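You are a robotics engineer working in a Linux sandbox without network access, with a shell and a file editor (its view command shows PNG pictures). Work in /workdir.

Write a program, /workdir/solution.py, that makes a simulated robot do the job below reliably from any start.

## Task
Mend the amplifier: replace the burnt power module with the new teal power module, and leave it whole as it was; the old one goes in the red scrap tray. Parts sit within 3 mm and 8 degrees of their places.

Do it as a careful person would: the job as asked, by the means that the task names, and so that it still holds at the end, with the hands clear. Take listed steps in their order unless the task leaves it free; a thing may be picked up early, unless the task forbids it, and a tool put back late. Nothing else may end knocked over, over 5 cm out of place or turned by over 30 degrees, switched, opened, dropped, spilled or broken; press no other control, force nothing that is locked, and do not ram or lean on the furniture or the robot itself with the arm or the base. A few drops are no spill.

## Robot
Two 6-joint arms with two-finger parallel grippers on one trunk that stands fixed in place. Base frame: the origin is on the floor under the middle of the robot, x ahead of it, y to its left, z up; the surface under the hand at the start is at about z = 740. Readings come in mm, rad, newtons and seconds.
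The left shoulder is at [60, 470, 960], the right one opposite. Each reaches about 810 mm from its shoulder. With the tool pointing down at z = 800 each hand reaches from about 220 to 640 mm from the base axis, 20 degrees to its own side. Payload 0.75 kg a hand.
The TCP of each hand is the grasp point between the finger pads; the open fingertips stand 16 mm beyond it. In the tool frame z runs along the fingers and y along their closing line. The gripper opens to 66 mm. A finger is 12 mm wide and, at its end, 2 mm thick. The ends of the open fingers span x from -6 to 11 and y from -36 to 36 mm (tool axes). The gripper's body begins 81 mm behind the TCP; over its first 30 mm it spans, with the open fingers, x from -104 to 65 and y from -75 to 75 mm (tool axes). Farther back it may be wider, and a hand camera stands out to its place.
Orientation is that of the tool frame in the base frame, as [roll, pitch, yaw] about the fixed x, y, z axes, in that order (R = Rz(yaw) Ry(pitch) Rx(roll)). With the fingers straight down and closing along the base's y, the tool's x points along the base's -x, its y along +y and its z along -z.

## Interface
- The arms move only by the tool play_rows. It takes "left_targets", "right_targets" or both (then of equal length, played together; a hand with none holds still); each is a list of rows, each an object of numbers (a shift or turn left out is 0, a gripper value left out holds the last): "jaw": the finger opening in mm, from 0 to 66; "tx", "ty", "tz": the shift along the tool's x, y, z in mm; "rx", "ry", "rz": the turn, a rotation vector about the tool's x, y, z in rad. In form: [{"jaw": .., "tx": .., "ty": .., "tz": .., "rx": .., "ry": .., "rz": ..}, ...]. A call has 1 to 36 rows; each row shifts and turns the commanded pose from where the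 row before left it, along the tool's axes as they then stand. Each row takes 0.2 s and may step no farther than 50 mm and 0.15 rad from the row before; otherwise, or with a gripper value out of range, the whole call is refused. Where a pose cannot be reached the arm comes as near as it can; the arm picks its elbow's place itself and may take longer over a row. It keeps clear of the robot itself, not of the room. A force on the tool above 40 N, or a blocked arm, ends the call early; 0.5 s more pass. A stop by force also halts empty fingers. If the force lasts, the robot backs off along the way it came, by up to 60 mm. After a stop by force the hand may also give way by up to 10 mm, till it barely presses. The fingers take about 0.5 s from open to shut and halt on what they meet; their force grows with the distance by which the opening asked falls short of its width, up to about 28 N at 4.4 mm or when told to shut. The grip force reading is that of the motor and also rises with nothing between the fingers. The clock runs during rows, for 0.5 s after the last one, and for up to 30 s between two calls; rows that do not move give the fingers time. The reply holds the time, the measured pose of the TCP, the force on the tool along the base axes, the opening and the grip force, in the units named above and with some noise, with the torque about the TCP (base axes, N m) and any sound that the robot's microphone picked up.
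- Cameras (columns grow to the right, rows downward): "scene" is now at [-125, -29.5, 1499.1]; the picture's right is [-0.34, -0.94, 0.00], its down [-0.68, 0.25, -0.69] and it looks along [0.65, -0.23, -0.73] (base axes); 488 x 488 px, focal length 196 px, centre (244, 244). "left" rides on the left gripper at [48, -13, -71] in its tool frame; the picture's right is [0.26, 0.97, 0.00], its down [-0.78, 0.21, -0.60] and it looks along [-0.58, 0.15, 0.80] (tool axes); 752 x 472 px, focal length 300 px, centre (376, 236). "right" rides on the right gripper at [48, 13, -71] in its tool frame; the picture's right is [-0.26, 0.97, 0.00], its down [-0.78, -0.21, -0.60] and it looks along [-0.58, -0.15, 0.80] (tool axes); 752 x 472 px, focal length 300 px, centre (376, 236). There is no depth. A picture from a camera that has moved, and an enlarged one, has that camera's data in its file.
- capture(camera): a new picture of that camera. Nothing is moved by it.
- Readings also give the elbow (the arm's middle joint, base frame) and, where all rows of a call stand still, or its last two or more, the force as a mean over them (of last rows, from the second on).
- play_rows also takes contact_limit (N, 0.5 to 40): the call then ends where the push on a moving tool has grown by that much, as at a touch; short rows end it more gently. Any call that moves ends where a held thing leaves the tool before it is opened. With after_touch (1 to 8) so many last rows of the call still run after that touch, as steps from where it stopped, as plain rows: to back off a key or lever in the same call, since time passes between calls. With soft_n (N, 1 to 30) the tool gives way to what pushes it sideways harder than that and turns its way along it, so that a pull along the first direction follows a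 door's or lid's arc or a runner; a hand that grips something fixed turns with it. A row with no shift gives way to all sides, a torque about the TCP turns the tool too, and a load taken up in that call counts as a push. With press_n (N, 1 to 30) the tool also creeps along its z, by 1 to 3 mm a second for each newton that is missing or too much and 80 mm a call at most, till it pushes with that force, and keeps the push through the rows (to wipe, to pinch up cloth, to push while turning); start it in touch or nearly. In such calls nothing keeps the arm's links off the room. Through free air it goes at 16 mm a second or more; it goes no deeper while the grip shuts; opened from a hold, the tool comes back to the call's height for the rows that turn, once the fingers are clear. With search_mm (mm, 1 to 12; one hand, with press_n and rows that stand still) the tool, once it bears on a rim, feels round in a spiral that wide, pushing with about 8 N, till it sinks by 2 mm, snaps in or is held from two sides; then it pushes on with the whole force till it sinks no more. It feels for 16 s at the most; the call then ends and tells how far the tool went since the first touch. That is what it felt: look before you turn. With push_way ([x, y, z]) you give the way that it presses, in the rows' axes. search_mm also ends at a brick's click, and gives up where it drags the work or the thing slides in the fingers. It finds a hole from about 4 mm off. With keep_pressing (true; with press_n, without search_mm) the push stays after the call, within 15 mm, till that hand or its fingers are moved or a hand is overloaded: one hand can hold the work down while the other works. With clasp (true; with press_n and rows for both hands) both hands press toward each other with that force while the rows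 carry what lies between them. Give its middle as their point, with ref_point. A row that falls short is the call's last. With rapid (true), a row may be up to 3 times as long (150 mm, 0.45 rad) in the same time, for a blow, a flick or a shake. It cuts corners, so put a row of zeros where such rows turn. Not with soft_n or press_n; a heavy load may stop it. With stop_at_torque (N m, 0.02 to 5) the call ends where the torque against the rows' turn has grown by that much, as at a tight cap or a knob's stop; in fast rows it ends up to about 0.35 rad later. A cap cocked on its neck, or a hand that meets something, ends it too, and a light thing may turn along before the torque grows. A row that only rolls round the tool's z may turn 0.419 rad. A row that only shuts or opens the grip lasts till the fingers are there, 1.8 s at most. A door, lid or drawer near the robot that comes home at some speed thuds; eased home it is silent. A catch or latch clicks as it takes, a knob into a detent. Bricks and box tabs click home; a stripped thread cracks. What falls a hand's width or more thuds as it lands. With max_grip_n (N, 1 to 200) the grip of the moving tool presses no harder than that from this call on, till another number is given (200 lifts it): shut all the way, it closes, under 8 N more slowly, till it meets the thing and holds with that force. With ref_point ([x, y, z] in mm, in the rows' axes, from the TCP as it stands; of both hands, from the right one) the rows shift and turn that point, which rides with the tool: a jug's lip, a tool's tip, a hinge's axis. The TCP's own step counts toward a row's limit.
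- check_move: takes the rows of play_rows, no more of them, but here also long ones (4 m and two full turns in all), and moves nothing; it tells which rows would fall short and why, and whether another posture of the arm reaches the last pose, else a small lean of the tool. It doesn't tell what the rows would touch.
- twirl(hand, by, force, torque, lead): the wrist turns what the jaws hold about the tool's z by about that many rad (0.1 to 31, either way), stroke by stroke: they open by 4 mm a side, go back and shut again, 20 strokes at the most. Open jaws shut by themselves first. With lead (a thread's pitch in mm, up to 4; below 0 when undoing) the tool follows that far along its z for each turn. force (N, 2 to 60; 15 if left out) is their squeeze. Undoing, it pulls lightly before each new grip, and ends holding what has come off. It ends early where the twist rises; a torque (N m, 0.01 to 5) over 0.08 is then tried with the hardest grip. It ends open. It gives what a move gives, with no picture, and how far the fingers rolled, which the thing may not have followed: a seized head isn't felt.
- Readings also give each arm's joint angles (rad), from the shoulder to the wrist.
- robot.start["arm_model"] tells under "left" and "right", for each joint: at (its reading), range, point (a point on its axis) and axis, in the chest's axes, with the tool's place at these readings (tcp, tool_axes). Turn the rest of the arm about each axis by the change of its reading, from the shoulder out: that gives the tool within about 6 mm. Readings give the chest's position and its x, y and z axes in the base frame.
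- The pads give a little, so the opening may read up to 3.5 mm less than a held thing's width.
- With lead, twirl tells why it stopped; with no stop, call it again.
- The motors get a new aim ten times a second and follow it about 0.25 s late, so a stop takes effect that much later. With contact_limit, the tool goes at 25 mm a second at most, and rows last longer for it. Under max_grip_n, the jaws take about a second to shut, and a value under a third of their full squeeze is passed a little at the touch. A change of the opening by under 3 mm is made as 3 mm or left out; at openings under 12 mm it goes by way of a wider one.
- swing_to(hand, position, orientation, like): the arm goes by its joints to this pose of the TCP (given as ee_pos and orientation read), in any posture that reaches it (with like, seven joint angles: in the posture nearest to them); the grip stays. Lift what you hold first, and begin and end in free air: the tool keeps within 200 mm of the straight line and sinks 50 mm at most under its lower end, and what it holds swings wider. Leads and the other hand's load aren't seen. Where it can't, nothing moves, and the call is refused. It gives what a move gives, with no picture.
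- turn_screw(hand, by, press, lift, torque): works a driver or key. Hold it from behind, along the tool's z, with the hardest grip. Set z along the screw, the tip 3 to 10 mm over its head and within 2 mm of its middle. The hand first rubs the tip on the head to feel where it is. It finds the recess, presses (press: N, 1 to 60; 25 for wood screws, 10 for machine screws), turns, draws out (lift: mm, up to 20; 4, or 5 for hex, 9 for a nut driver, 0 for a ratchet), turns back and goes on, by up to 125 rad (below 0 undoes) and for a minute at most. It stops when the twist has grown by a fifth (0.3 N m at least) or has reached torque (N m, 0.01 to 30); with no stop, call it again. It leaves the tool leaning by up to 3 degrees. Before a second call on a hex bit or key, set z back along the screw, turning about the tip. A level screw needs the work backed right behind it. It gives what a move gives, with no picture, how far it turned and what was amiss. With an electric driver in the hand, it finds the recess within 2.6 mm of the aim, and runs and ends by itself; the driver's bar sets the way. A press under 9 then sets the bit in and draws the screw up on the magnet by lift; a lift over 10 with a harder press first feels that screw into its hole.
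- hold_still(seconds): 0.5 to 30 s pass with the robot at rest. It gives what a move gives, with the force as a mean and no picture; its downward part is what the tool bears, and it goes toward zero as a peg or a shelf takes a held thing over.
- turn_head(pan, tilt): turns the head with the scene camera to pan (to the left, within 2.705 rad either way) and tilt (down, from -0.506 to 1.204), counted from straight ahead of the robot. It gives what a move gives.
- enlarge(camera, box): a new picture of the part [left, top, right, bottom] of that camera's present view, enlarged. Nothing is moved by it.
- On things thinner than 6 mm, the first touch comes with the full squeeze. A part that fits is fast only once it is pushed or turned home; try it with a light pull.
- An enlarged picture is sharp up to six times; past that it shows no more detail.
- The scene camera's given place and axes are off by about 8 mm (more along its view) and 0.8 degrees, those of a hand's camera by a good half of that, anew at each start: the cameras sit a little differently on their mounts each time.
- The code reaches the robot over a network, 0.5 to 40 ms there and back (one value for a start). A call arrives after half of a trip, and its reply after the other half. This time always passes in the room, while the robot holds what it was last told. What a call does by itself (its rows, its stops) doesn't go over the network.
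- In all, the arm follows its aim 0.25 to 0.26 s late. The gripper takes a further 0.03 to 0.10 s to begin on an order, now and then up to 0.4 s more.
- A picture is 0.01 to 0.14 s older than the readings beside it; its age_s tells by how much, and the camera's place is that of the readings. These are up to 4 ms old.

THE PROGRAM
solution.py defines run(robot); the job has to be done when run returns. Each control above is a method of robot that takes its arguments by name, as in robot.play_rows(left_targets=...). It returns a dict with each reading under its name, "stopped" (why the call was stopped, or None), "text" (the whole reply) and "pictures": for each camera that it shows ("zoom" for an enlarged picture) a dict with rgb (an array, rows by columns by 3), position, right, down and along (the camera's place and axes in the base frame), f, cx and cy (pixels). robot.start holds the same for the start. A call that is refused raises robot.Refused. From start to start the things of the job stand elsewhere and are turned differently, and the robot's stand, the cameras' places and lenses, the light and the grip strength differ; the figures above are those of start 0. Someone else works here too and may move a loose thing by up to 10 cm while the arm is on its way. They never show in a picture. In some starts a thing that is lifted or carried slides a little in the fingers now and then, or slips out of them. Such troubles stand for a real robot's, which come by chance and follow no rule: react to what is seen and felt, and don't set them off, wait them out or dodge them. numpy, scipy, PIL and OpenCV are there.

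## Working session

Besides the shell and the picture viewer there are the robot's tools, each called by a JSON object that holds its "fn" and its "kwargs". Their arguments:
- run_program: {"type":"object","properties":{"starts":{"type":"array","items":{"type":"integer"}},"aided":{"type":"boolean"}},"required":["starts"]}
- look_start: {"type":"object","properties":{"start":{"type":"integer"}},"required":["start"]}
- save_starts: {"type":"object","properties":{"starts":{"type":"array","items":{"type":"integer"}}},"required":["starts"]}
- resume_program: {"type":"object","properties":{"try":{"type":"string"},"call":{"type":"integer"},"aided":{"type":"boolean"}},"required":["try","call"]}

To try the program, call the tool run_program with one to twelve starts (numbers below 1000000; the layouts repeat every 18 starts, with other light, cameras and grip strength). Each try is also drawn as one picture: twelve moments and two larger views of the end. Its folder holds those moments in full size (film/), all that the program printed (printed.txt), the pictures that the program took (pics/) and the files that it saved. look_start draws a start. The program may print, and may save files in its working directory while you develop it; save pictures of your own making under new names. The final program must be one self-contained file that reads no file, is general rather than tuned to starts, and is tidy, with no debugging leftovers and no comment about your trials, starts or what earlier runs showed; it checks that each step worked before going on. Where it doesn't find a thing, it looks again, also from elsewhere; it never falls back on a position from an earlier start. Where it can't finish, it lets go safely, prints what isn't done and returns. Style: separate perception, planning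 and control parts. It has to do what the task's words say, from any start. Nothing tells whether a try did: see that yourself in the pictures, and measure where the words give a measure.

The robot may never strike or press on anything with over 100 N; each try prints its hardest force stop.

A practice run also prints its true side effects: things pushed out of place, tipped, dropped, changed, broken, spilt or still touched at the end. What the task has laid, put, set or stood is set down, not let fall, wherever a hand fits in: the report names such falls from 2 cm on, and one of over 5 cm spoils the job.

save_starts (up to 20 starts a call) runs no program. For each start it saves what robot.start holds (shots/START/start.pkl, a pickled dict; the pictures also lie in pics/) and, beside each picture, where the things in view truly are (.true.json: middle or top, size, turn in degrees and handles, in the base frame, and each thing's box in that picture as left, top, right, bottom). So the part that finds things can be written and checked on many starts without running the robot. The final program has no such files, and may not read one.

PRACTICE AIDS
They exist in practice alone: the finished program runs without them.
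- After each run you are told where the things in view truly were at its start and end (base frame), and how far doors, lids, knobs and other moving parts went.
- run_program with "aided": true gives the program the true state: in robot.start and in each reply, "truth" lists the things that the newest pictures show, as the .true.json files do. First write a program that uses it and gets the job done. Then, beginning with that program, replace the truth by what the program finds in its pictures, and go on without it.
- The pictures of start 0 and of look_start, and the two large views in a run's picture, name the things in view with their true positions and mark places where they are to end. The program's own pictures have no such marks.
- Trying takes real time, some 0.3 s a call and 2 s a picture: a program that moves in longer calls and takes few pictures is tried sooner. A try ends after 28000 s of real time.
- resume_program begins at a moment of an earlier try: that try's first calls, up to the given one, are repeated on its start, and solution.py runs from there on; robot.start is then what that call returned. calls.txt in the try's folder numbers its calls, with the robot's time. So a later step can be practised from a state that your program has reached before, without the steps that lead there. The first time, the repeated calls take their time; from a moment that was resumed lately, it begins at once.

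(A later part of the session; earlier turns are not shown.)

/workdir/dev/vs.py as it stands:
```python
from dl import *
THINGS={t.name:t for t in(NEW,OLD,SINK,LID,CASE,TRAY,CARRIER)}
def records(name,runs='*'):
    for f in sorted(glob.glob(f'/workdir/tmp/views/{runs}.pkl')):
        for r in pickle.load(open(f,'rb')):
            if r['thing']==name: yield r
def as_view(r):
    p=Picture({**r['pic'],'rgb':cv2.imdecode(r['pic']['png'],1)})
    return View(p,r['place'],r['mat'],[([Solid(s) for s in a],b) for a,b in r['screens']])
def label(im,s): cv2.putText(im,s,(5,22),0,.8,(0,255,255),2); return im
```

```bash
cd /workdir; cat src/60* src/70*
```

```text
# ---------------------------------------------------------------------------
# Control: one arm
# ---------------------------------------------------------------------------

SHOULDER = 1
SLACK = np.radians([0.08, 0, 0.15, 0.08, 0.08, 0.1])         # how far a moving joint trails its aim
SHOULDER_LAG = {1: np.radians([0.05, -0.4]), -1: np.radians([-1.5, -2.8])}   # likewise, near and far
SAG = np.radians([0, 0, -0.45, 0, 0.05, 0])
NEAR_AND_FAR = (290, 560)
STIFFNESS = np.array([200, 260, 330, 80, 100, 30]) * 1e3     # N mm / rad
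FINE = spread((0.5, 0.5, 2.0), (0.7, 0.7, 0.4))              # how near a hand has to get to its goal
FAIR = spread((1.5, 1.5, 3), 1.0)


class Arm:
    """Moves a hand along straight lines. The joints are soft and stick, so each is aimed beyond
    its goal by the lag that it has shown when moving that way."""

    def __init__(self, robot, side):
        self.robot, self.side = robot, side
        self.chain = Chain(robot.start["arm_model"][side], np.round(robot.start["chest position"]))
        self.offsets = np.zeros(6)      # true joint angles less the read ones
        self.way = np.ones(6)
        self.trim = {1: np.zeros(6), -1: np.zeros(6)}
        self.sounds = []
        self._note(robot.start)
        self.aim = self.angles.copy()

    def _note(self, reply):
        def reading(name):
            return np.array(reply[f"{self.side}_{name}"], float)

        self.read_pose = pose(reading("ee_pos"), Rotation.from_euler("xyz", reading("orientation")).as_rotvec())
        self.angles = reading("joint angles")[self.chain.moving]
        self.angles = self.angles_at(self.read_pose)
        self.opening, self.force = float(reading("gripper_width")), reading("contact_force")
        self.stopped = reply["stopped"]
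        if reply.get("heard"):
            self.sounds.append(str(reply["heard"]))

    def angles_at(self, read_pose):
        angles = self.chain.solve(read_pose, self.angles)
        return self.angles if angles is None else angles

    @property
    def tool(self):
        return self.chain.forward(self.angles + self.offsets)[0]

    def _usual_lag(self, angles):
        reach = np.linalg.norm((self.chain.forward(angles)[0][:3, 3] - self.chain.points[SHOULDER])[:2])
        lag = SLACK * self.way + SAG
        lag[SHOULDER] = np.interp(reach, NEAR_AND_FAR, SHOULDER_LAG[self.way[SHOULDER]])
        return lag

    def _aim_for(self, angles, before):
        change = angles - before
        self.way = np.where(np.abs(change) > 5e-4, np.sign(change), self.way)
        return angles + self._usual_lag(angles) + self.trim[self.way[SHOULDER]]

    def _learn(self, gain):
        seen = np.clip(self.aim - self.angles - self._usual_lag(self.angles), -0.04, 0.04)
        change = gain * (seen - self.trim[self.way[SHOULDER]])
        self.trim[self.way[SHOULDER]] += change
        self.trim[-self.way[SHOULDER]] += np.where(np.arange(6) == SHOULDER, 0, change)

    def _send(self, aims, rest=0):
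        """Play these joint aims, one a row."""
        rows, here = [], self.chain.forward(self.aim)[0]
        for aim in aims:
            there = self.chain.forward(aim)[0]
            size = six(inverse(here) @ there)
            parts = int(max(np.linalg.norm(size[:3]) / 48, np.linalg.norm(size[3:]) / 0.145)) + 1
            for step in between(here, there, parts):
                rows.append(dict(zip(("tx", "ty", "tz", "rx", "ry", "rz"), six(inverse(here) @ step).tolist())))
                here = step
        rows += [{}] * rest
        for first in range(0, len(rows), 36):
            self._note(self.robot.play_rows(**{f"{self.side}_targets": rows[first:first + 36]}))
            if self.stopped:
                self.aim = self.angles.copy()
                raise Trouble(self.stopped)
        self.aim = aims[-1]

    def anchor(self):
        """Make the commanded pose a known one; the hand has to be in free air."""
        goal = self.chain.forward(self.aim)[0]
        like = np.zeros(7)
        like[self.chain.moving] = self.aim
        self._note(self.robot.swing_to(
            hand=self.side, position=goal[:3, 3].tolist(), like=like.tolist(),
            orientation=Rotation.from_matrix(goal[:3, :3]).as_euler("xyz").tolist()))

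    def glide(self, *goals, pace=30, free=True):
        """Go through these poses along straight lines, by `pace` mm a row."""
        aims, here, angles = [], self.tool, self.angles
        for goal in goals:
            size = gap(goal, here)
            count = int(max(np.linalg.norm(size[:3]), np.linalg.norm(size[3:]) * 250) / pace) + 1
            for step in between(here, goal, count):
                ahead = self.chain.solve(step, angles + self.offsets)
                if ahead is None:
                    raise Trouble("a pose is out of the arm's reach")
                aims.append(self._aim_for(ahead - self.offsets, angles))
                angles = ahead - self.offsets
            here = goal
        self._send(aims, rest=1)
        if free:
            self._learn(0.7)

    def nudge(self, goal, within=FINE, free=True):
        """One small correction, which spares the shoulder a change of direction where it can."""
        tool, jacobian = self.chain.forward(self.angles + self.offsets)
        miss, jacobian = gap(goal, tool) / within, jacobian / within[:, None]
        change = np.linalg.solve(jacobian, miss)
        if change[SHOULDER] * self.way[SHOULDER] < 0:
            jacobian[:, SHOULDER] = 0
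            without = np.linalg.lstsq(jacobian, miss, rcond=None)[0]
            if np.abs(miss - jacobian @ without).max() < 0.8:
                change = without
        self._send([self._aim_for(self.angles + change, self.angles)], rest=1)
        if free:
            self._learn(0.45)

    def settle(self, goal, within=FINE, tries=8):
        """Correct till the hand is at the goal; tells whether it got there."""
        for _ in range(tries):
            if self.is_at(goal, within):
                return True
            self.nudge(goal, within)
        return self.is_at(goal, within)

    def lean(self, goal, force):
        """Aim at the goal and add a force straight up (down, if below 0) on what stops the hand."""
        tool, jacobian = self.chain.forward(self.angles + self.offsets)
        angles = self.angles + np.linalg.solve(jacobian, gap(goal, tool))
        heading = np.linalg.solve(jacobian, np.r_[EZ * 10 * np.sign(force), 0, 0, 0])
        self._send([self._aim_for(angles, angles - heading) + jacobian[2] * force / STIFFNESS], rest=1)

    def relax(self):
        """Stop pushing: the shoulder's friction then holds the hand where it is."""
        aims = [self._aim_for(self.angles, self.angles - way * 0.01 * np.eye(6)[SHOULDER]) for way in (-1, 1)]
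        self._send([np.mean(aims, 0) - SLACK * self.way])

    def is_at(self, goal, within):
        return bool(np.all(np.abs(gap(goal, self.tool)) < within))

    def heard(self, sound):
        return any(sound in words for words in self.sounds)

    def jaws(self, opening):
        self._note(self.robot.play_rows(**{f"{self.side}_targets": [{"jaw": float(opening)}]}))


# ---------------------------------------------------------------------------
# Control: a hand with its camera and its load
# ---------------------------------------------------------------------------

class Hand:
    def __init__(self, robot, side, room):
        self.arm = Arm(robot, side)
        self.eye = Eye(robot, self.arm)
        self.chain, self.room = self.arm.chain, room
        self.held = self.grasp = self.origin = None     # the held thing, how it is held and where it was taken
        self.grip = np.eye(4)       # the held thing's pose in the tool's frame

    @property
    def load(self):
        """The held thing's pose in the room."""
        return self.arm.tool @ self.grip

    @property
    def points(self):
        points = hand_points(round(self.arm.opening))
        return np.vstack([points, carry(self.grip, wire(self.held.corners, 20))]) if self.held else points

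    def travel(self, goal):
        route = plan_route(self.room, self.chain, self.points, self.arm.tool, goal)
        if route is None:
            raise Trouble("there is no free way for the hand")
        self.arm.glide(*route)

    def first_reachable(self, places):
        """The first of these poses in which the held thing can be set down."""
        for at in places:
            tool = at @ inverse(self.grip)
            if (is_workable(self.room, self.chain, hand_points(self.grasp.opening), raised(tool, 4), 2)
                    and plan_route(self.room, self.chain, self.points, self.arm.tool, raised(tool, 25)) is not None):
                return at
        raise Trouble(f"there is no place within reach for {self.held.name}")

    def look(self, thing, at=None):
        """A view in which all else that is known hides the thing; a close one if its pose is given."""
        view = self.eye.look(None if at is None else carry(at, 1.4 * thing.corners + np.sign(thing.corners) * 8))
        for other, there in self.room.poses.items():
            if other is not thing:
                view.hide(other, there)
        if self.held and self.held is not thing:
            view.hide(self.held, self.load)
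        return view

    def calibrate_camera(self):
        views = []
        for opening in (30, 66):
            self.arm.jaws(opening)
            views.append((self.eye.look().picture, self.arm.opening))
        return self.eye.fit_mount(views)

    def calibrate_joints(self, thing, at, stations):
        """Look at a thing of known height from these poses in its frame; gives its pose."""
        sightings, height = [], at[2, 3]
        self.arm.offsets = np.zeros(6)
        for station in stations:
            if is_workable(self.room, self.chain, self.points, at @ station, 10):
                self.travel(at @ station)
                seen = self.look(thing).spot(thing, at, slack=spread(4, 1) if sightings else spread(12, 2.5))
                if seen is not None:
                    sightings.append((self.arm.angles, inverse(self.arm.tool) @ seen))
                    self.arm.offsets, at, miss = fit_offsets(self.chain, sightings, height)
        if len(sightings) < 3 or miss > 4:
            self.arm.offsets = np.zeros(6)
            raise Trouble(f"{thing.name} was not seen at one place from several sides")
        return at

    def confirm(self, thing, mm=10, degrees=12, slack=None):
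        """Take a close look at a thing that should be where it was."""
        was = self.room.poses[thing]
        at = self.look(thing, was).spot(thing, was, 0, slack)
        if at is None or not is_near(at, was, mm, degrees):
            raise Trouble(f"{thing.name} is no longer seen where it was")
        self.room.update(thing, level(at) if tilt_of(at) < 0.08 else at)
        return self.room.poses[thing]

    @property
    def is_holding(self):
        return self.held is not None and self.arm.opening > self.grasp.width - 6

    def check_grip(self):
        """See how the held thing sits in the fingers; it may have slid towards their tips."""
        if not self.is_holding:
            raise Trouble(f"{self.held.name} has left the fingers")
        axes = np.abs(self.grip[:3, :3]).T
        play = spread(axes @ (2, 0.5, 2), axes @ (1, 4, 1))
        view, fits = self.look(self.held, self.load), []
        for slide in (0, 5, 10, 15):
            guess = self.arm.tool @ pose((0, 0, slide)) @ self.grip
            fits.append(view.locate(self.held, guess, play, 2 * play + spread(1, 1)))
            if fits[-1].share > CERTAIN:
                break
        fit = max(fits, key=lambda fit: fit.share)
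        if fit.share < SURE:
            raise Trouble(f"{self.held.name} is not seen in the fingers")
        self.grip = inverse(self.arm.tool) @ fit.pose

    def close_on(self, thing, grasp):
        back = pose((0, 0, -HOVER))
        self.arm.jaws(grasp.opening)
        self.travel(self.room.poses[thing] @ grasp.tool @ back)
        goal = self.confirm(thing) @ grasp.tool
        self.arm.settle(goal @ back, FAIR)
        self.arm.glide(goal, pace=10)
        self.arm.settle(goal)
        at = self.confirm(thing, 5, 8)
        self.arm.settle(at @ grasp.tool)
        self.grasp, self.grip = grasp, inverse(self.arm.tool) @ at
        self.arm.jaws(0)
        if not -4.5 < self.arm.opening - grasp.width < 2:
            raise Trouble(f"the fingers did not close on {thing.name}")
        self.held, self.origin = thing, self.room.poses.pop(thing)

    def drag(self, start, shift):
        """Slide a thing along under the shut fingertips."""
        self.arm.jaws(0)
        self.travel(raised(start, 20))
        self.arm.settle(raised(start, 20), FAIR)
        self.arm.glide(raised(start, 5), pace=6)
        for share in (0, 0, *np.linspace(0, 1, 9)):
            self.arm.lean(shifted(start, shift * share - EZ * 3), -5)
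        self.arm.glide(raised(self.arm.tool, 25), pace=10)

    def unplug(self, limit=24):
        """Pull harder by degrees till the held thing comes loose."""
        start = self.arm.tool
        self.arm.sounds.clear()
        for force in range(3, limit + 1, 3):
            self.arm.lean(start, force)
            if self.arm.heard("pop") or self.arm.tool[2, 3] > start[2, 3] + 8:
                return
        raise Trouble(f"{self.held.name} does not come loose")

    def lift(self, start):
        self.arm.glide(raised(start, 25), cruising(self.room, self.points, raised(start, 40)), pace=10)
        self.check_grip()

    def lower_onto(self, at):
        goal = at @ inverse(self.grip)
        self.arm.settle(raised(goal, 20), FAIR)
        self.arm.glide(raised(goal, 5), pace=6)
        for force in (2, 5, 8):
            self.arm.lean(goal, -force)
        if self.load[2, 3] > at[2, 3] + 9:
            raise Trouble(f"something lies under {self.held.name}")
        self.let_go()

    def set_down(self):
        """Lower the load right where it is till it rests on something, and let go."""
        start, drop = self.arm.tool, 0
        while start[2, 3] - self.arm.tool[2, 3] > drop - 5.5:
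            drop += 3
            self.arm.lean(raised(start, -drop), -2)
        self.let_go()

    def push_home(self, seat):
        """Feed the held thing down into its seat: steer till it has entered, and press harder while
        it does not move. Tells whether it went in."""
        self.arm.sounds.clear()
        force, steer, height = 1, np.zeros(3), self.load[2, 3] - seat[2, 3]
        while force < (32 if height < self.held.entry - 3 else 20):
            self.arm.lean(shifted(seat, steer + EZ * max(height - 3, 0)) @ inverse(self.grip), -force)
            if self.arm.heard("snap"):
                return True
            off = (self.load - seat)[:3, 3]
            force, height = force + 3 * (height - off[2] < 0.8), off[2]
            if height > self.held.entry - 3:
                steer[:2] = np.clip(steer[:2] - 0.7 * off[:2], -3, 3)
        return force >= 32

    def let_go(self):
        self.arm.relax()
        self.room.poses[self.held], self.held = self.load, None
        self.back_off()

    def back_off(self):
        self.arm.jaws(self.grasp.opening)
        self.grasp = None
        self.arm.glide(self.arm.tool @ pose((0, 0, -HOVER)), pace=12)
```

```bash
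cd /workdir; cat src/80*; cat build.py; cat dev/x3.py; cat dev/t56.py
```

```text
# ---------------------------------------------------------------------------
# Control: the job
# ---------------------------------------------------------------------------

ROUNDS = 12     # of looking and acting, for each step
UNMOVED = spread(0.4, 0.1)      # how far the case may seem to be from where it was just measured
LEFT_REST = pointing_down((280, 300, 1000), 0)
LEFT_LOOKOUTS = [pointing_down(place, 0) for place in ((330, 300, 900), (330, 200, 940))]
RIGHT_LOOKOUTS = [pointing_down(place, 0) for place in ((300, -480, 920), (330, -400, 900))]
SURVEY = [pointing_down(place, yaw) for place, yaw in (((290, -250, 980), 20), ((380, -480, 960), 90), ((300, -470, 960), 0))]
# Tool poses in the amplifier's frame, from which each arm's joints are calibrated
RIGHT_STATIONS = [pointing_down((-100, 10, 110), 0), pointing_down((-60, -90, 100), 45),
                  pointing_down((0, -140, 100), 90), pointing_down((0, -50, 70), 90)]
LEFT_STATIONS = [pointing_down((-30, 100, 100), -70), pointing_down((-10, 70, 60), -90, -15),
                 pointing_down((-75, 40, 80), -10), pointing_down((-10, 90, 60), -90, -30)]
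# The left hand's shut fingertips on the transformer; the two hands lean away from each other
BRACE = pointing_down((0, 46, -18.3), -90, -42) @ pose((-8.4, 0, -16.6))
BRACE_WAIT = shifted(BRACE, (0, 70, 80))
UNPLUGGING = grasp_of(OLD, OLD.holds[0], flip=180, lean=15, spare=14)


class Job:
    """Each step looks, and tells if its goal is met; if not, it acts once."""

    def __init__(self, robot):
        self.robot, self.room, self.head = robot, Room(), Head(robot)
        self.left, self.right = Hand(robot, "left", self.room), Hand(robot, "right", self.room)
        self.snapped = set()
        self.braced = None      # the case as the left hand sees it, while that hand is at it
        self.steps = [("find the amplifier", self.get_ready),
                      ("take off the lid", lambda: self.set_aside(LID)),
                      ("take off the heat sink", lambda: self.set_aside(SINK)),
                      ("put the burnt module in the scrap tray", self.scrap),
                      ("fit the new module", lambda: self.fit(NEW)),
                      ("refit the heat sink", lambda: self.fit(SINK)),
                      ("refit the lid", lambda: self.fit(LID))]

    def run(self):
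        while self.steps and self.persist(*self.steps[0]):
            self.steps.pop(0)
        self.persist("draw the hands back", self.withdraw)
        print("Not done: " + "; ".join(name for name, _ in self.steps) if self.steps else "The amplifier is mended.")

    def persist(self, name, step):
        troubled = False
        for _ in range(ROUNDS):
            try:
                if troubled:
                    self.recover()
                troubled = False
                if step():
                    return True
            except (Trouble, self.robot.Refused) as trouble:
                print(f"{name}: {trouble}")
                troubled = True
        return False

    # Steps

    def get_ready(self):
        for hand, rest in ((self.left, LEFT_REST), (self.right, RIGHT_LOOKOUTS[0])):
            hand.arm.anchor()
            hand.arm.glide(rest)
        view = self.head.look()
        rough = next((at for at in view.places(LID) if at[2, 3] > RIM), None)
        self.calibrate_camera(self.right, RIGHT_LOOKOUTS)
        if rough is None:
            raise Trouble("the amplifier is not seen")
        self.room.poses.update({LID: rough, CASE: rough @ inverse(LID.seated(np.eye(4)))})
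        self.room.update(LID, self.right.calibrate_joints(LID, rough, RIGHT_STATIONS))
        case = self.room.poses[CASE]
        self.room.poses.update({part: part.seated(case) for part in (SINK, OLD)})
        self.head.correct(rough, self.room.poses[LID])
        view.place = self.head.place
        self.head.map_mat(view)
        for thing in (CASE, LID):
            view.hide(thing, self.room.poses[thing])
        for thing in (TRAY, NEW, CARRIER):
            for at in itertools.islice(view.places(thing), 1):
                self.room.poses[thing] = at
                view.hide(thing, at)
        foot = view.backdrop(((case[0, 3] + 70, -540), (case[0, 3] + 380, 240)))
        if foot:
            self.room.add_backdrop(*foot)
        return True

    def set_aside(self, part):
        self.observe(part)
        if self.room.is_aside(part):
            return True
        self.pick(part)
        self.park()

    def scrap(self):
        hand, room = self.right, self.room
        case = room.poses[CASE]
        if room.is_home(OLD):
            self.prepare_brace()
        self.observe(OLD)
        if not room.is_home(OLD):
            self.end_brace()
            self.look_round(OLD)
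            if TRAY in room.poses and room.is_in(OLD, TRAY):
                return True
        elif self.braced is None or not is_near(case, room.poses[CASE], 6, 4):
            raise Trouble("the amplifier has been moved")
        self.pick(OLD)
        floor = raised(self.observe(TRAY), -TRAY_DEPTH)
        at = hand.first_reachable(resting_on(floor @ flat(0, 0, 0, k * np.pi / 4), hand.grasp) for k in (0, -1, -2, 1))
        hand.travel(raised(at, 45) @ inverse(hand.grip))
        hand.check_grip()
        hand.confirm(TRAY)
        hand.lower_onto(at)

    def fit(self, part):
        if part in self.snapped:
            self.observe(part)
            if self.room.is_home(part, 2.5, 4):
                return True
            self.snapped.remove(part)
        ready = part is not LID or self.room.is_aside(LID)
        if ready:
            self.gauge_case(part)
        self.observe(part)
        if part is NEW:
            self.look_round(part)
        self.pick(part)
        seat = plan_seat(self.room, self.right.chain, part, self.right.grasp)
        if ready and seat is not None:
            self.seat(part, seat)
        else:
            self.park()

    def withdraw(self):
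        self.recover()
        self.right.travel(RIGHT_LOOKOUTS[0])
        return True

    # Looking

    def calibrate_camera(self, hand, lookouts):
        for lookout in lookouts:
            hand.travel(lookout)
            if hand.calibrate_camera():
                return
        raise Trouble("the fingers are not seen")

    def guesses(self, thing):
        """Where to look for a thing: where it was, where the head sees it, where the hand sees it from above."""
        if thing in self.room.poses:
            yield self.room.poses[thing]
        self.right.travel(RIGHT_LOOKOUTS[0])
        yield from self.head.look().places(thing)
        for station in SURVEY:
            self.right.travel(station)
            yield from self.right.look(thing).places(thing)

    def observe(self, thing):
        """Go and measure where a thing is."""
        hand, room = self.right, self.room
        if thing in PARTS and thing is not LID and room.is_home(thing):
            self.observe(CASE)
            with contextlib.suppress(Trouble):
                return hand.confirm(thing)
        for guess in self.guesses(thing):
            for viewpoint in itertools.islice(plan_viewpoints(room, hand.chain, hand.points, guess, 10 + thing.half[1] / 2), 2):
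                hand.travel(viewpoint)
                at = hand.look(thing).spot(thing, guess)
                if at is not None:
                    room.update(thing, level(at) if tilt_of(at) < 0.08 else at)
                    return room.poses[thing]
        raise Trouble(f"{thing.name} is not found")

    def look_round(self, thing):
        """Note where the thing's neighbours are now."""
        here = self.room.poses[thing]
        for other in (TRAY, CARRIER):
            was = self.room.poses.get(other, flat(*here[:2, 3], other.levels[0]))
            if np.linalg.norm((was - here)[:2, 3]) < 120 + other.half[1]:
                at = self.right.look(other).spot(other, was)
                if at is not None and not is_near(at, was, 10, 5):
                    self.room.update(other, level(at))

    def gauge_case(self, part):
        """A part in the hand hides much of the case, so measure that beforehand; for the lid,
        which hides it all, from where the hand will then be."""
        hand, case = self.right, self.observe(CASE)
        if part is LID:
            grasp = plan_grasp(self.room, hand.chain, LID)
            seat = plan_seat(self.room, hand.chain, LID, grasp)
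            if seat is not None:
                hand.travel(raised(case @ seat @ grasp.tool, 12))
                hand.confirm(CASE, slack=UNMOVED)

    # Handling

    def pick(self, part):
        hand, plugged = self.right, self.room.is_home(part)
        try:
            grasp = UNPLUGGING if self.braced is not None else plan_grasp(self.room, hand.chain, part)
        except Trouble:
            if not plugged:
                hand.drag(*plan_drag(self.room, hand.chain, part))
            raise
        hand.close_on(part, grasp)
        start = hand.arm.tool
        if self.braced is not None:
            self.brace()
            hand.unplug(57)
            self.end_brace()
        elif plugged:
            hand.unplug()
        hand.lift(start)

    def park(self):
        """Set the held part down on bare mat, or else where it was taken."""
        hand = self.right
        self.head.map_mat(self.head.look())
        places = plan_parking(self.room, hand.chain, hand.held, hand.grasp, self.head.grid, self.head.bare)
        at = hand.first_reachable(itertools.chain(places, [hand.origin]))
        hand.travel(raised(at, 25) @ inverse(hand.grip))
        hand.check_grip()
        hand.lower_onto(at)

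    def seat(self, part, seat):
        hand, room = self.right, self.room

        def goal(above):
            return raised(room.poses[CASE] @ seat, part.entry + above) @ inverse(hand.grip)

        for _ in range(2):
            hand.travel(goal(25))
            for above, within in ((20, FAIR), (8, FINE)):
                hand.arm.glide(goal(above), pace=8)
                hand.arm.settle(goal(above), within)
                hand.check_grip()
                if part is not LID and above > 10:
                    hand.confirm(CASE, slack=UNMOVED)
            hand.arm.settle(goal(7))
            if hand.push_home(room.poses[CASE] @ seat):
                self.snapped.add(part)
                return hand.let_go()
            hand.arm.relax()
            hand.unplug()
        raise Trouble(f"{part.name} does not go home")

    def prepare_brace(self):
        self.right.travel(RIGHT_LOOKOUTS[0])
        self.calibrate_camera(self.left, LEFT_LOOKOUTS)
        self.braced = self.left.calibrate_joints(CASE, self.room.poses[CASE], LEFT_STATIONS)
        self.left.arm.glide(self.braced @ BRACE_WAIT)
        self.left.arm.jaws(0)

    def brace(self):
        arm, goal = self.left.arm, self.braced @ BRACE
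        arm.glide(raised(goal, 30), pace=15)
        arm.settle(raised(goal, 30), FAIR)
        arm.glide(raised(goal, 5), pace=6)
        for force in (2, 6, 12, 18):
            arm.lean(goal, -force)
        if abs(arm.tool[2, 3] - goal[2, 3]) > 9:
            raise Trouble("the left hand does not find the transformer")

    def end_brace(self):
        if self.braced is not None:
            arm = self.left.arm
            arm.relax()
            arm.glide(raised(arm.tool, 25), self.braced @ BRACE_WAIT, pace=15)
            arm.glide(LEFT_REST)
            self.braced = None

    def recover(self):
        """Get both hands empty and into free air."""
        hand = self.right
        if hand.is_holding and is_near(hand.load, hand.held.seated(self.room.poses[CASE]), 8, 8):
            hand.let_go()
        self.end_brace()
        if hand.is_holding:
            hand.arm.glide(cruising(self.room, hand.points, hand.arm.tool), pace=10)
            hand.arm.anchor()
            with contextlib.suppress(Trouble):
                self.park()
        if hand.is_holding:
            hand.set_down()
        elif hand.held:
            self.room.poses[hand.held] = flat(*hand.load[:2, 3], hand.held.levels[0], yaw_of(hand.load))
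            hand.held = None
        if hand.grasp:
            hand.back_off()
        hand.arm.glide(cruising(self.room, hand.points, hand.arm.tool))
        hand.arm.anchor()


def run(robot):
    Job(robot).run()
import glob,sys,os
src=''.join(open(f).read().rstrip('\n')+'\n\n\n' for f in sorted(glob.glob('/workdir/src/*.py'))).rstrip('\n')+'\n'
if 'clean' not in sys.argv:
    if os.environ.get('EXTRA'): src+=open(os.environ['EXTRA']).read()
    src+=open('/workdir/dev/harness.py').read()
    if len(sys.argv)>2: src+=f'\nRESUME=("/workdir/runs/{sys.argv[1]}",{sys.argv[2]})\n'
open('/workdir/solution.py','w').write(src)
# dev only: open the fingers somewhere on the way, to practise the recovery
import os
_DROPS = {}
_travel = Hand.travel
def _drop_travel(self, goal):
    seed = int(abs(self.arm.robot.start["left_ee_pos"][0] * 10))
    if self.held and _DROPS.get(self.held, 0) < _WANT.get(self.held, 0) and tilt_of(self.load) < 0.3 and self.grasp.fits_case:
        k = _DROPS[self.held] = _DROPS.get(self.held, 0) + 1
        rng = np.random.default_rng([seed, k, PARTS.index(self.held)])
        route = [self.arm.tool] + plan_route(self.room, self.chain, self.points, self.arm.tool, goal)
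        steps = [s for a, b in zip(route, route[1:]) for s in between(a, b, int(np.linalg.norm((a - b)[:3, 3]) / 15) + 1)]
        self.arm.glide(*steps[:rng.integers(1, len(steps) + 1)], pace=60)
        self.arm.jaws(self.grasp.width + 6); self.arm.jaws(self.grasp.width + 6); self.arm.glide(raised(self.arm.tool, 25)); self.arm.jaws(0)
        log("DROP", self.held.name, _p(self.load)); print("DROP", self.held.name, k)
        raise Trouble("dropped")
    return _travel(self, goal)
Hand.travel = _drop_travel
_WANT = {NEW: 1, OLD: 1}
from vs import *
import time
from multiprocessing import Pool
def one(r):
    v=as_view(r); th=THINGS[r['thing']]; tr=r['true']; g=r['guess']; area=(g[:2,3]-140,g[:2,3]+140); out=[]
    for way in (UPRIGHT,LEANING,FALLEN):
        fs=[f for h in th.levels for f in v.fits_at(th,way,h,area)]
        if fs:
            f=max(fs,key=lambda f:f.rank); c=carry(f.pose,(0,0,-10)); e=c-tr['centre']
            good=np.linalg.norm(e[:2])<20 and abs(e[2])<6 and abs(np.degrees(tilt_of(f.pose))-tr['tilt'])<12
            out.append('%s %.2f/%3d t%3d dz%3d'%('ok ' if good else 'BAD',f.share,f.count,np.degrees(tilt_of(f.pose)),e[2]))
        else: out.append(' '*23)
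    return '%s %3d %s t%3d z%d | '%(r['run'][9:],r['n'],th.name[4:7],tr['tilt'],tr['centre'][2])+' | '.join(out)
rs=[]; seen=set()
for a in sys.argv[1:]:
  for name in ('the new module','the burnt module'):
    for r in records(name,a+'*'):
        tr=r['true']
        if not tr or r['camera']!='right' or r['held']: continue
        key=(r['run'],name,tuple(tr['centre']),tuple(np.round(r['place'][:3,3]/25)))
        if key in seen or (tr['tilt']<5 and not (name=='the burnt module' and tr['centre'][2]!=762)): continue
        seen.add(key); rs.append(r)
print(len(rs))
with Pool(2) as p:
    for l in p.imap(one,rs): print(l,flush=True)
```

```bash
cd /workdir; cat dev/vs.py; time PYTHONPATH=$PYTHONPATH:dev:. python3 dev/t56.py 033 032_start99 2>&1 | tail -70
```

```text
from dl import *
THINGS={t.name:t for t in(NEW,OLD,SINK,LID,CASE,TRAY,CARRIER)}
def records(name,runs='*'):
    for f in sorted(glob.glob(f'/workdir/tmp/views/{runs}.pkl')):
        for r in pickle.load(open(f,'rb')):
            if r['thing']==name: yield r
def as_view(r):
    p=Picture({**r['pic'],'rgb':cv2.imdecode(r['pic']['png'],1)})
    return View(p,r['place'],r['mat'],[([Solid(s) for s in a],b) for a,b in r['screens']])
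def label(im,s): cv2.putText(im,s,(5,22),0,.8,(0,255,255),2); return im
46
104 239 new t 90 z756 |                         |                         | ok  0.93/162 t 90 dz  0
104 246 new t 90 z756 |                         |                         | BAD 0.88/145 t 88 dz-13
104 274 new t 90 z756 |                         |                         | BAD 0.75/136 t 92 dz  8
105 274 new t 90 z766 | BAD 0.46/131 t  0 dz  3 | BAD 0.54/131 t 15 dz  2 | ok  0.69/210 t 95 dz  3
105 280 new t 90 z766 | BAD 0.45/141 t  6 dz-16 | BAD 0.48/141 t 54 dz -3 | ok  0.84/176 t 90 dz  3
105 301 new t 90 z766 |                         |                         | BAD 0.63/107 t 91 dz-14
105 310 new t 90 z766 | BAD 0.45/141 t  3 dz -4 | BAD 0.47/130 t 56 dz -7 | BAD 0.71/ 77 t 77 dz-18
105 334 new t 90 z766 |                         | BAD 0.50/118 t 21 dz-16 | BAD 0.72/ 78 t 82 dz-18
109 204 new t180 z760 | BAD 0.64/160 t  2 dz -4 | BAD 0.54/164 t  6 dz -3 | ok  0.88/165 t173 dz -4
109 210 new t180 z760 | BAD 0.52/108 t  0 dz-16 | BAD 0.60/108 t  9 dz-13 | ok  0.86/163 t175 dz -5
104 136 bur t180 z750 |                         |                         |                        
104 138 bur t180 z750 | BAD 0.50/108 t  1 dz  0 | BAD 0.50/108 t  2 dz  0 | ok  0.84/236 t179 dz -1
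104 143 bur t180 z750 | BAD 0.61/108 t  0 dz -5 | BAD 0.61/108 t  1 dz -4 | ok  0.85/196 t177 dz  0
104 153 bur t180 z750 |                         |                         |                        
104 178 bur t180 z750 |                         |                         | ok  0.92/236 t177 dz -1
104 183 bur t180 z750 | BAD 0.46/108 t  3 dz  6 | BAD 0.48/108 t 40 dz  5 | ok  0.74/236 t177 dz  0
104 188 bur t180 z750 | BAD 0.52/108 t  1 dz -2 | BAD 0.51/108 t  2 dz -2 |                        
104 212 bur t180 z754 | BAD 0.73/108 t  1 dz -4 | BAD 0.73/108 t  2 dz -4 | ok  0.90/196 t177 dz  1
105 142 bur t180 z750 | BAD 0.74/ 39 t  3 dz -2 | BAD 0.74/ 46 t 27 dz -1 | BAD 0.84/ 40 t102 dz 14
105 146 bur t180 z750 | BAD 0.79/108 t 13 dz -1 | BAD 0.78/108 t 14 dz -1 |                        
105 150 bur t180 z750 | BAD 0.57/108 t  0 dz -2 | BAD 0.59/108 t 20 dz -4 | ok  0.85/236 t178 dz -2
105 155 bur t180 z750 | BAD 0.73/108 t  1 dz -8 | BAD 0.75/108 t  8 dz -8 | ok  0.83/152 t177 dz -3
105 164 bur t180 z750 | BAD 0.59/108 t  0 dz -1 | BAD 0.68/108 t 24 dz -4 |                        
105 169 bur t180 z750 |                         | BAD 0.62/108 t 31 dz -1 |                        
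105 178 bur t180 z750 | BAD 0.72/108 t  1 dz -7 | BAD 0.73/108 t  7 dz -8 | ok  0.88/236 t178 dz -1
105 182 bur t180 z750 | BAD 0.60/108 t  0 dz -6 | BAD 0.68/108 t 24 dz -4 |                        
105 187 bur t180 z750 |                         | BAD 0.60/108 t 25 dz  1 |                        
105 216 bur t180 z750 | BAD 0.47/108 t  1 dz  0 | BAD 0.48/108 t  3 dz  0 | ok  0.85/236 t178 dz  0
105 220 bur t180 z750 | BAD 0.68/108 t  0 dz -5 | BAD 0.50/108 t  4 dz  0 |                        
105 223 bur t180 z750 |                         |                         |                        
105 241 bur t180 z754 | BAD 0.80/108 t  0 dz -7 | BAD 0.82/108 t  2 dz -7 | ok  0.89/190 t176 dz -2
106 138 bur t149 z764 | BAD 0.68/108 t  6 dz -8 | BAD 0.79/108 t 38 dz -1 | BAD 0.89/226 t130 dz -3
107 141 bur t180 z760 | BAD 0.99/ 94 t  5 dz  2 | BAD 0.99/ 94 t  6 dz  3 | BAD 0.84/ 78 t106 dz 10
107 146 bur t180 z760 | BAD 0.94/108 t  1 dz -5 | BAD 0.94/108 t  1 dz -5 | BAD 0.66/100 t 79 dz -3
107 151 bur t180 z760 | BAD 0.99/108 t  0 dz -5 | BAD 0.99/108 t  1 dz -5 | ok  0.83/166 t177 dz -2
108 156 bur t 90 z766 | BAD 0.51/108 t  4 dz-24 | BAD 0.91/ 74 t 48 dz-16 | BAD 0.84/133 t 74 dz-14
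108 160 bur t 90 z766 |                         | BAD 0.54/ 99 t 46 dz -7 | ok  0.90/137 t 88 dz -1
108 163 bur t 90 z766 | BAD 0.59/108 t  0 dz-21 | BAD 0.80/108 t 39 dz-10 | BAD 0.77/ 69 t 89 dz -7
108 167 bur t 90 z766 |                         | BAD 0.71/ 75 t 41 dz-14 | BAD 0.82/141 t 88 dz -8
108 190 bur t 90 z766 | BAD 0.62/108 t  0 dz-22 | BAD 0.85/ 76 t 33 dz-17 | ok  0.77/190 t 89 dz -2
108 194 bur t 90 z766 |                         | BAD 0.90/ 73 t 56 dz-14 | BAD 0.93/131 t 85 dz -9
109 150 bur t150 z764 | BAD 0.77/ 89 t  9 dz -8 | BAD 0.91/ 90 t 30 dz -4 | ok  0.97/208 t147 dz -1
99 132 bur t180 z760 | BAD 0.92/ 93 t  1 dz -2 | BAD 0.92/ 93 t  1 dz -2 | ok  0.90/213 t178 dz  0
99 135 bur t180 z760 | BAD 0.91/108 t  0 dz -4 | BAD 0.91/108 t  0 dz -4 | ok  0.76/226 t178 dz  0
99 139 bur t180 z760 | BAD 0.92/108 t  1 dz -4 | BAD 0.87/108 t  2 dz -5 | ok  0.73/206 t178 dz  0
99 160 bur t180 z754 | BAD 0.78/108 t  1 dz -4 | BAD 0.78/108 t  6 dz -5 | ok  0.91/196 t178 dz  1
real	4m26.368s
user	8m21.665s
sys	0m12.344s
```

```bash
cd /workdir; cat dev/t50.py; cat dev/L.sh dev/S.sh; cat dev/sub.py
```

```text
from vs import *
import time
ims=[]
want=[a.split(':') for a in sys.argv[2:]]
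for run,ns in want:
    for r in pickle.load(open(f'tmp/views/{run}.pkl','rb')):
        if str(r['n']) in ns.split(',') and r['thing'] not in ('the amplifier','the scrap tray','the carrier'):
            v=as_view(r); th=THINGS[r['thing']]; t=time.time(); g=r['guess']
            fits=v.sightings(th,BENCH if r['camera']=='scene' else (g[:2,3]-140,g[:2,3]+140))
            tr=r['true']
            print(run,r['n'],th.name,'%.1fs'%(time.time()-t),tr and (tr['centre'],tr['yaw'],tr['tilt']),[(round(f.share,2),f.count,f.pose[:3,3].round().tolist(),round(np.degrees(tilt_of(f.pose)))) for f in fits[:3]])
            im=draw(v.picture,[(th.shape_from(inverse(f.seen)[:3,3]),f.seen,v.screens) for f in fits[:1]])
            ims.append(label(im,run[-2:]+':'+str(r['n'])))
mont(ims,'tmp/m.png',int(sys.argv[1]),min(752,1500//int(sys.argv[1])))
#!/bin/bash
# L.sh run from to [grep -v pattern]
awk -v a=$2 -v b=$3 '$1>=a && $1<=b' /workdir/runs/$1/log.txt | grep -v -E "${4:-r glide|jaws|let_go|back_off}" | sed -E 's/ F \[[^]]*\] w [0-9.]+//; s/ +/ /g' | cut -c1-135
#!/bin/bash
# short story of a try: S.sh RUN from [to]
awk -v a=$2 -v b=${3:-9999} '$1>=a && $1<=b' /workdir/runs/$1/log.txt | grep "!!\|DROP\|spot \(new\|burnt\|heat\|lid\)\|close_on\|lower_onto\|set_down\| grip \|push_home\|persist\|Trace\|Error" | sed 's/  */ /g; s/close_on //' | cut -c1-${W:-140}
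import glob
def sub(f,a,b):
    f=glob.glob(f'/workdir/src/{f}*')[0] if f[0].isdigit() else f
    s=open(f).read(); assert s.count(a)==1,(f,s.count(a),a); open(f,'w').write(s.replace(a,b))
def cut(f,a,b,new):
    f=glob.glob(f'/workdir/src/{f}*')[0] if f[0].isdigit() else f
    s=open(f).read(); i=s.index(a); j=s.index(b,i+1) if b else len(s); open(f,'w').write(s[:i]+new+s[j:])
```

```bash
cd /workdir; PYTHONPATH=$PYTHONPATH:dev:. python3 dev/t50.py 3 033_start104:138,178 033_start105:142,146 033_start107:141,151 033_start108:156,194 033_start106:138
```

```text
033_start104 138 the burnt module 13.7s ([360.0, -174.0, 750.0], 136.0, 180) [(0.84, 236, [355.0, -161.0, 739.0], 179), (0.65, 236, [358.0, -162.0, 735.0], 169), (0.5, 108, [356.0, -167.0, 761.0], 1)]
033_start104 178 the burnt module 5.7s ([339.0, -349.0, 750.0], -1.0, 180) [(0.92, 236, [338.0, -338.0, 739.0], 177)]
033_start105 142 the burnt module 18.3s ([566.0, -181.0, 750.0], -87.0, 180) [(0.84, 40, [565.0, -192.0, 762.0], 103), (0.74, 39, [565.0, -192.0, 757.0], 4), (0.74, 46, [564.0, -187.0, 757.0], 28)]
033_start105 146 the burnt module 17.3s ([566.0, -181.0, 750.0], -87.0, 180) [(0.79, 108, [565.0, -182.0, 758.0], 13), (0.78, 108, [565.0, -183.0, 758.0], 14)]
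033_start107 141 the burnt module 0.2s ([492.0, -79.0, 760.0], -94.0, 180) [(0.99, 94, [479.0, -67.0, 773.0], 6)]
033_start107 151 the burnt module 0.2s ([492.0, -79.0, 760.0], -94.0, 180) [(0.99, 108, [482.0, -64.0, 765.0], 1)]
033_start108 156 the burnt module 0.8s ([474.0, -54.0, 766.0], -81.0, 90) [(0.91, 74, [478.0, -32.0, 757.0], 49), (0.54, 91, [467.0, -48.0, 752.0], 31), (0.51, 108, [468.0, -43.0, 752.0], 5)]
033_start108 194 the burnt module 0.6s ([474.0, -54.0, 766.0], -81.0, 90) [(0.9, 73, [474.0, -34.0, 757.0], 56)]
033_start106 138 the burnt module 4.5s ([443.0, -267.0, 764.0], -97.0, 149) [(0.89, 226, [448.0, -270.0, 754.0], 130), (0.79, 108, [443.0, -284.0, 770.0], 39), (0.68, 108, [444.0, -284.0, 765.0], 6)]
```

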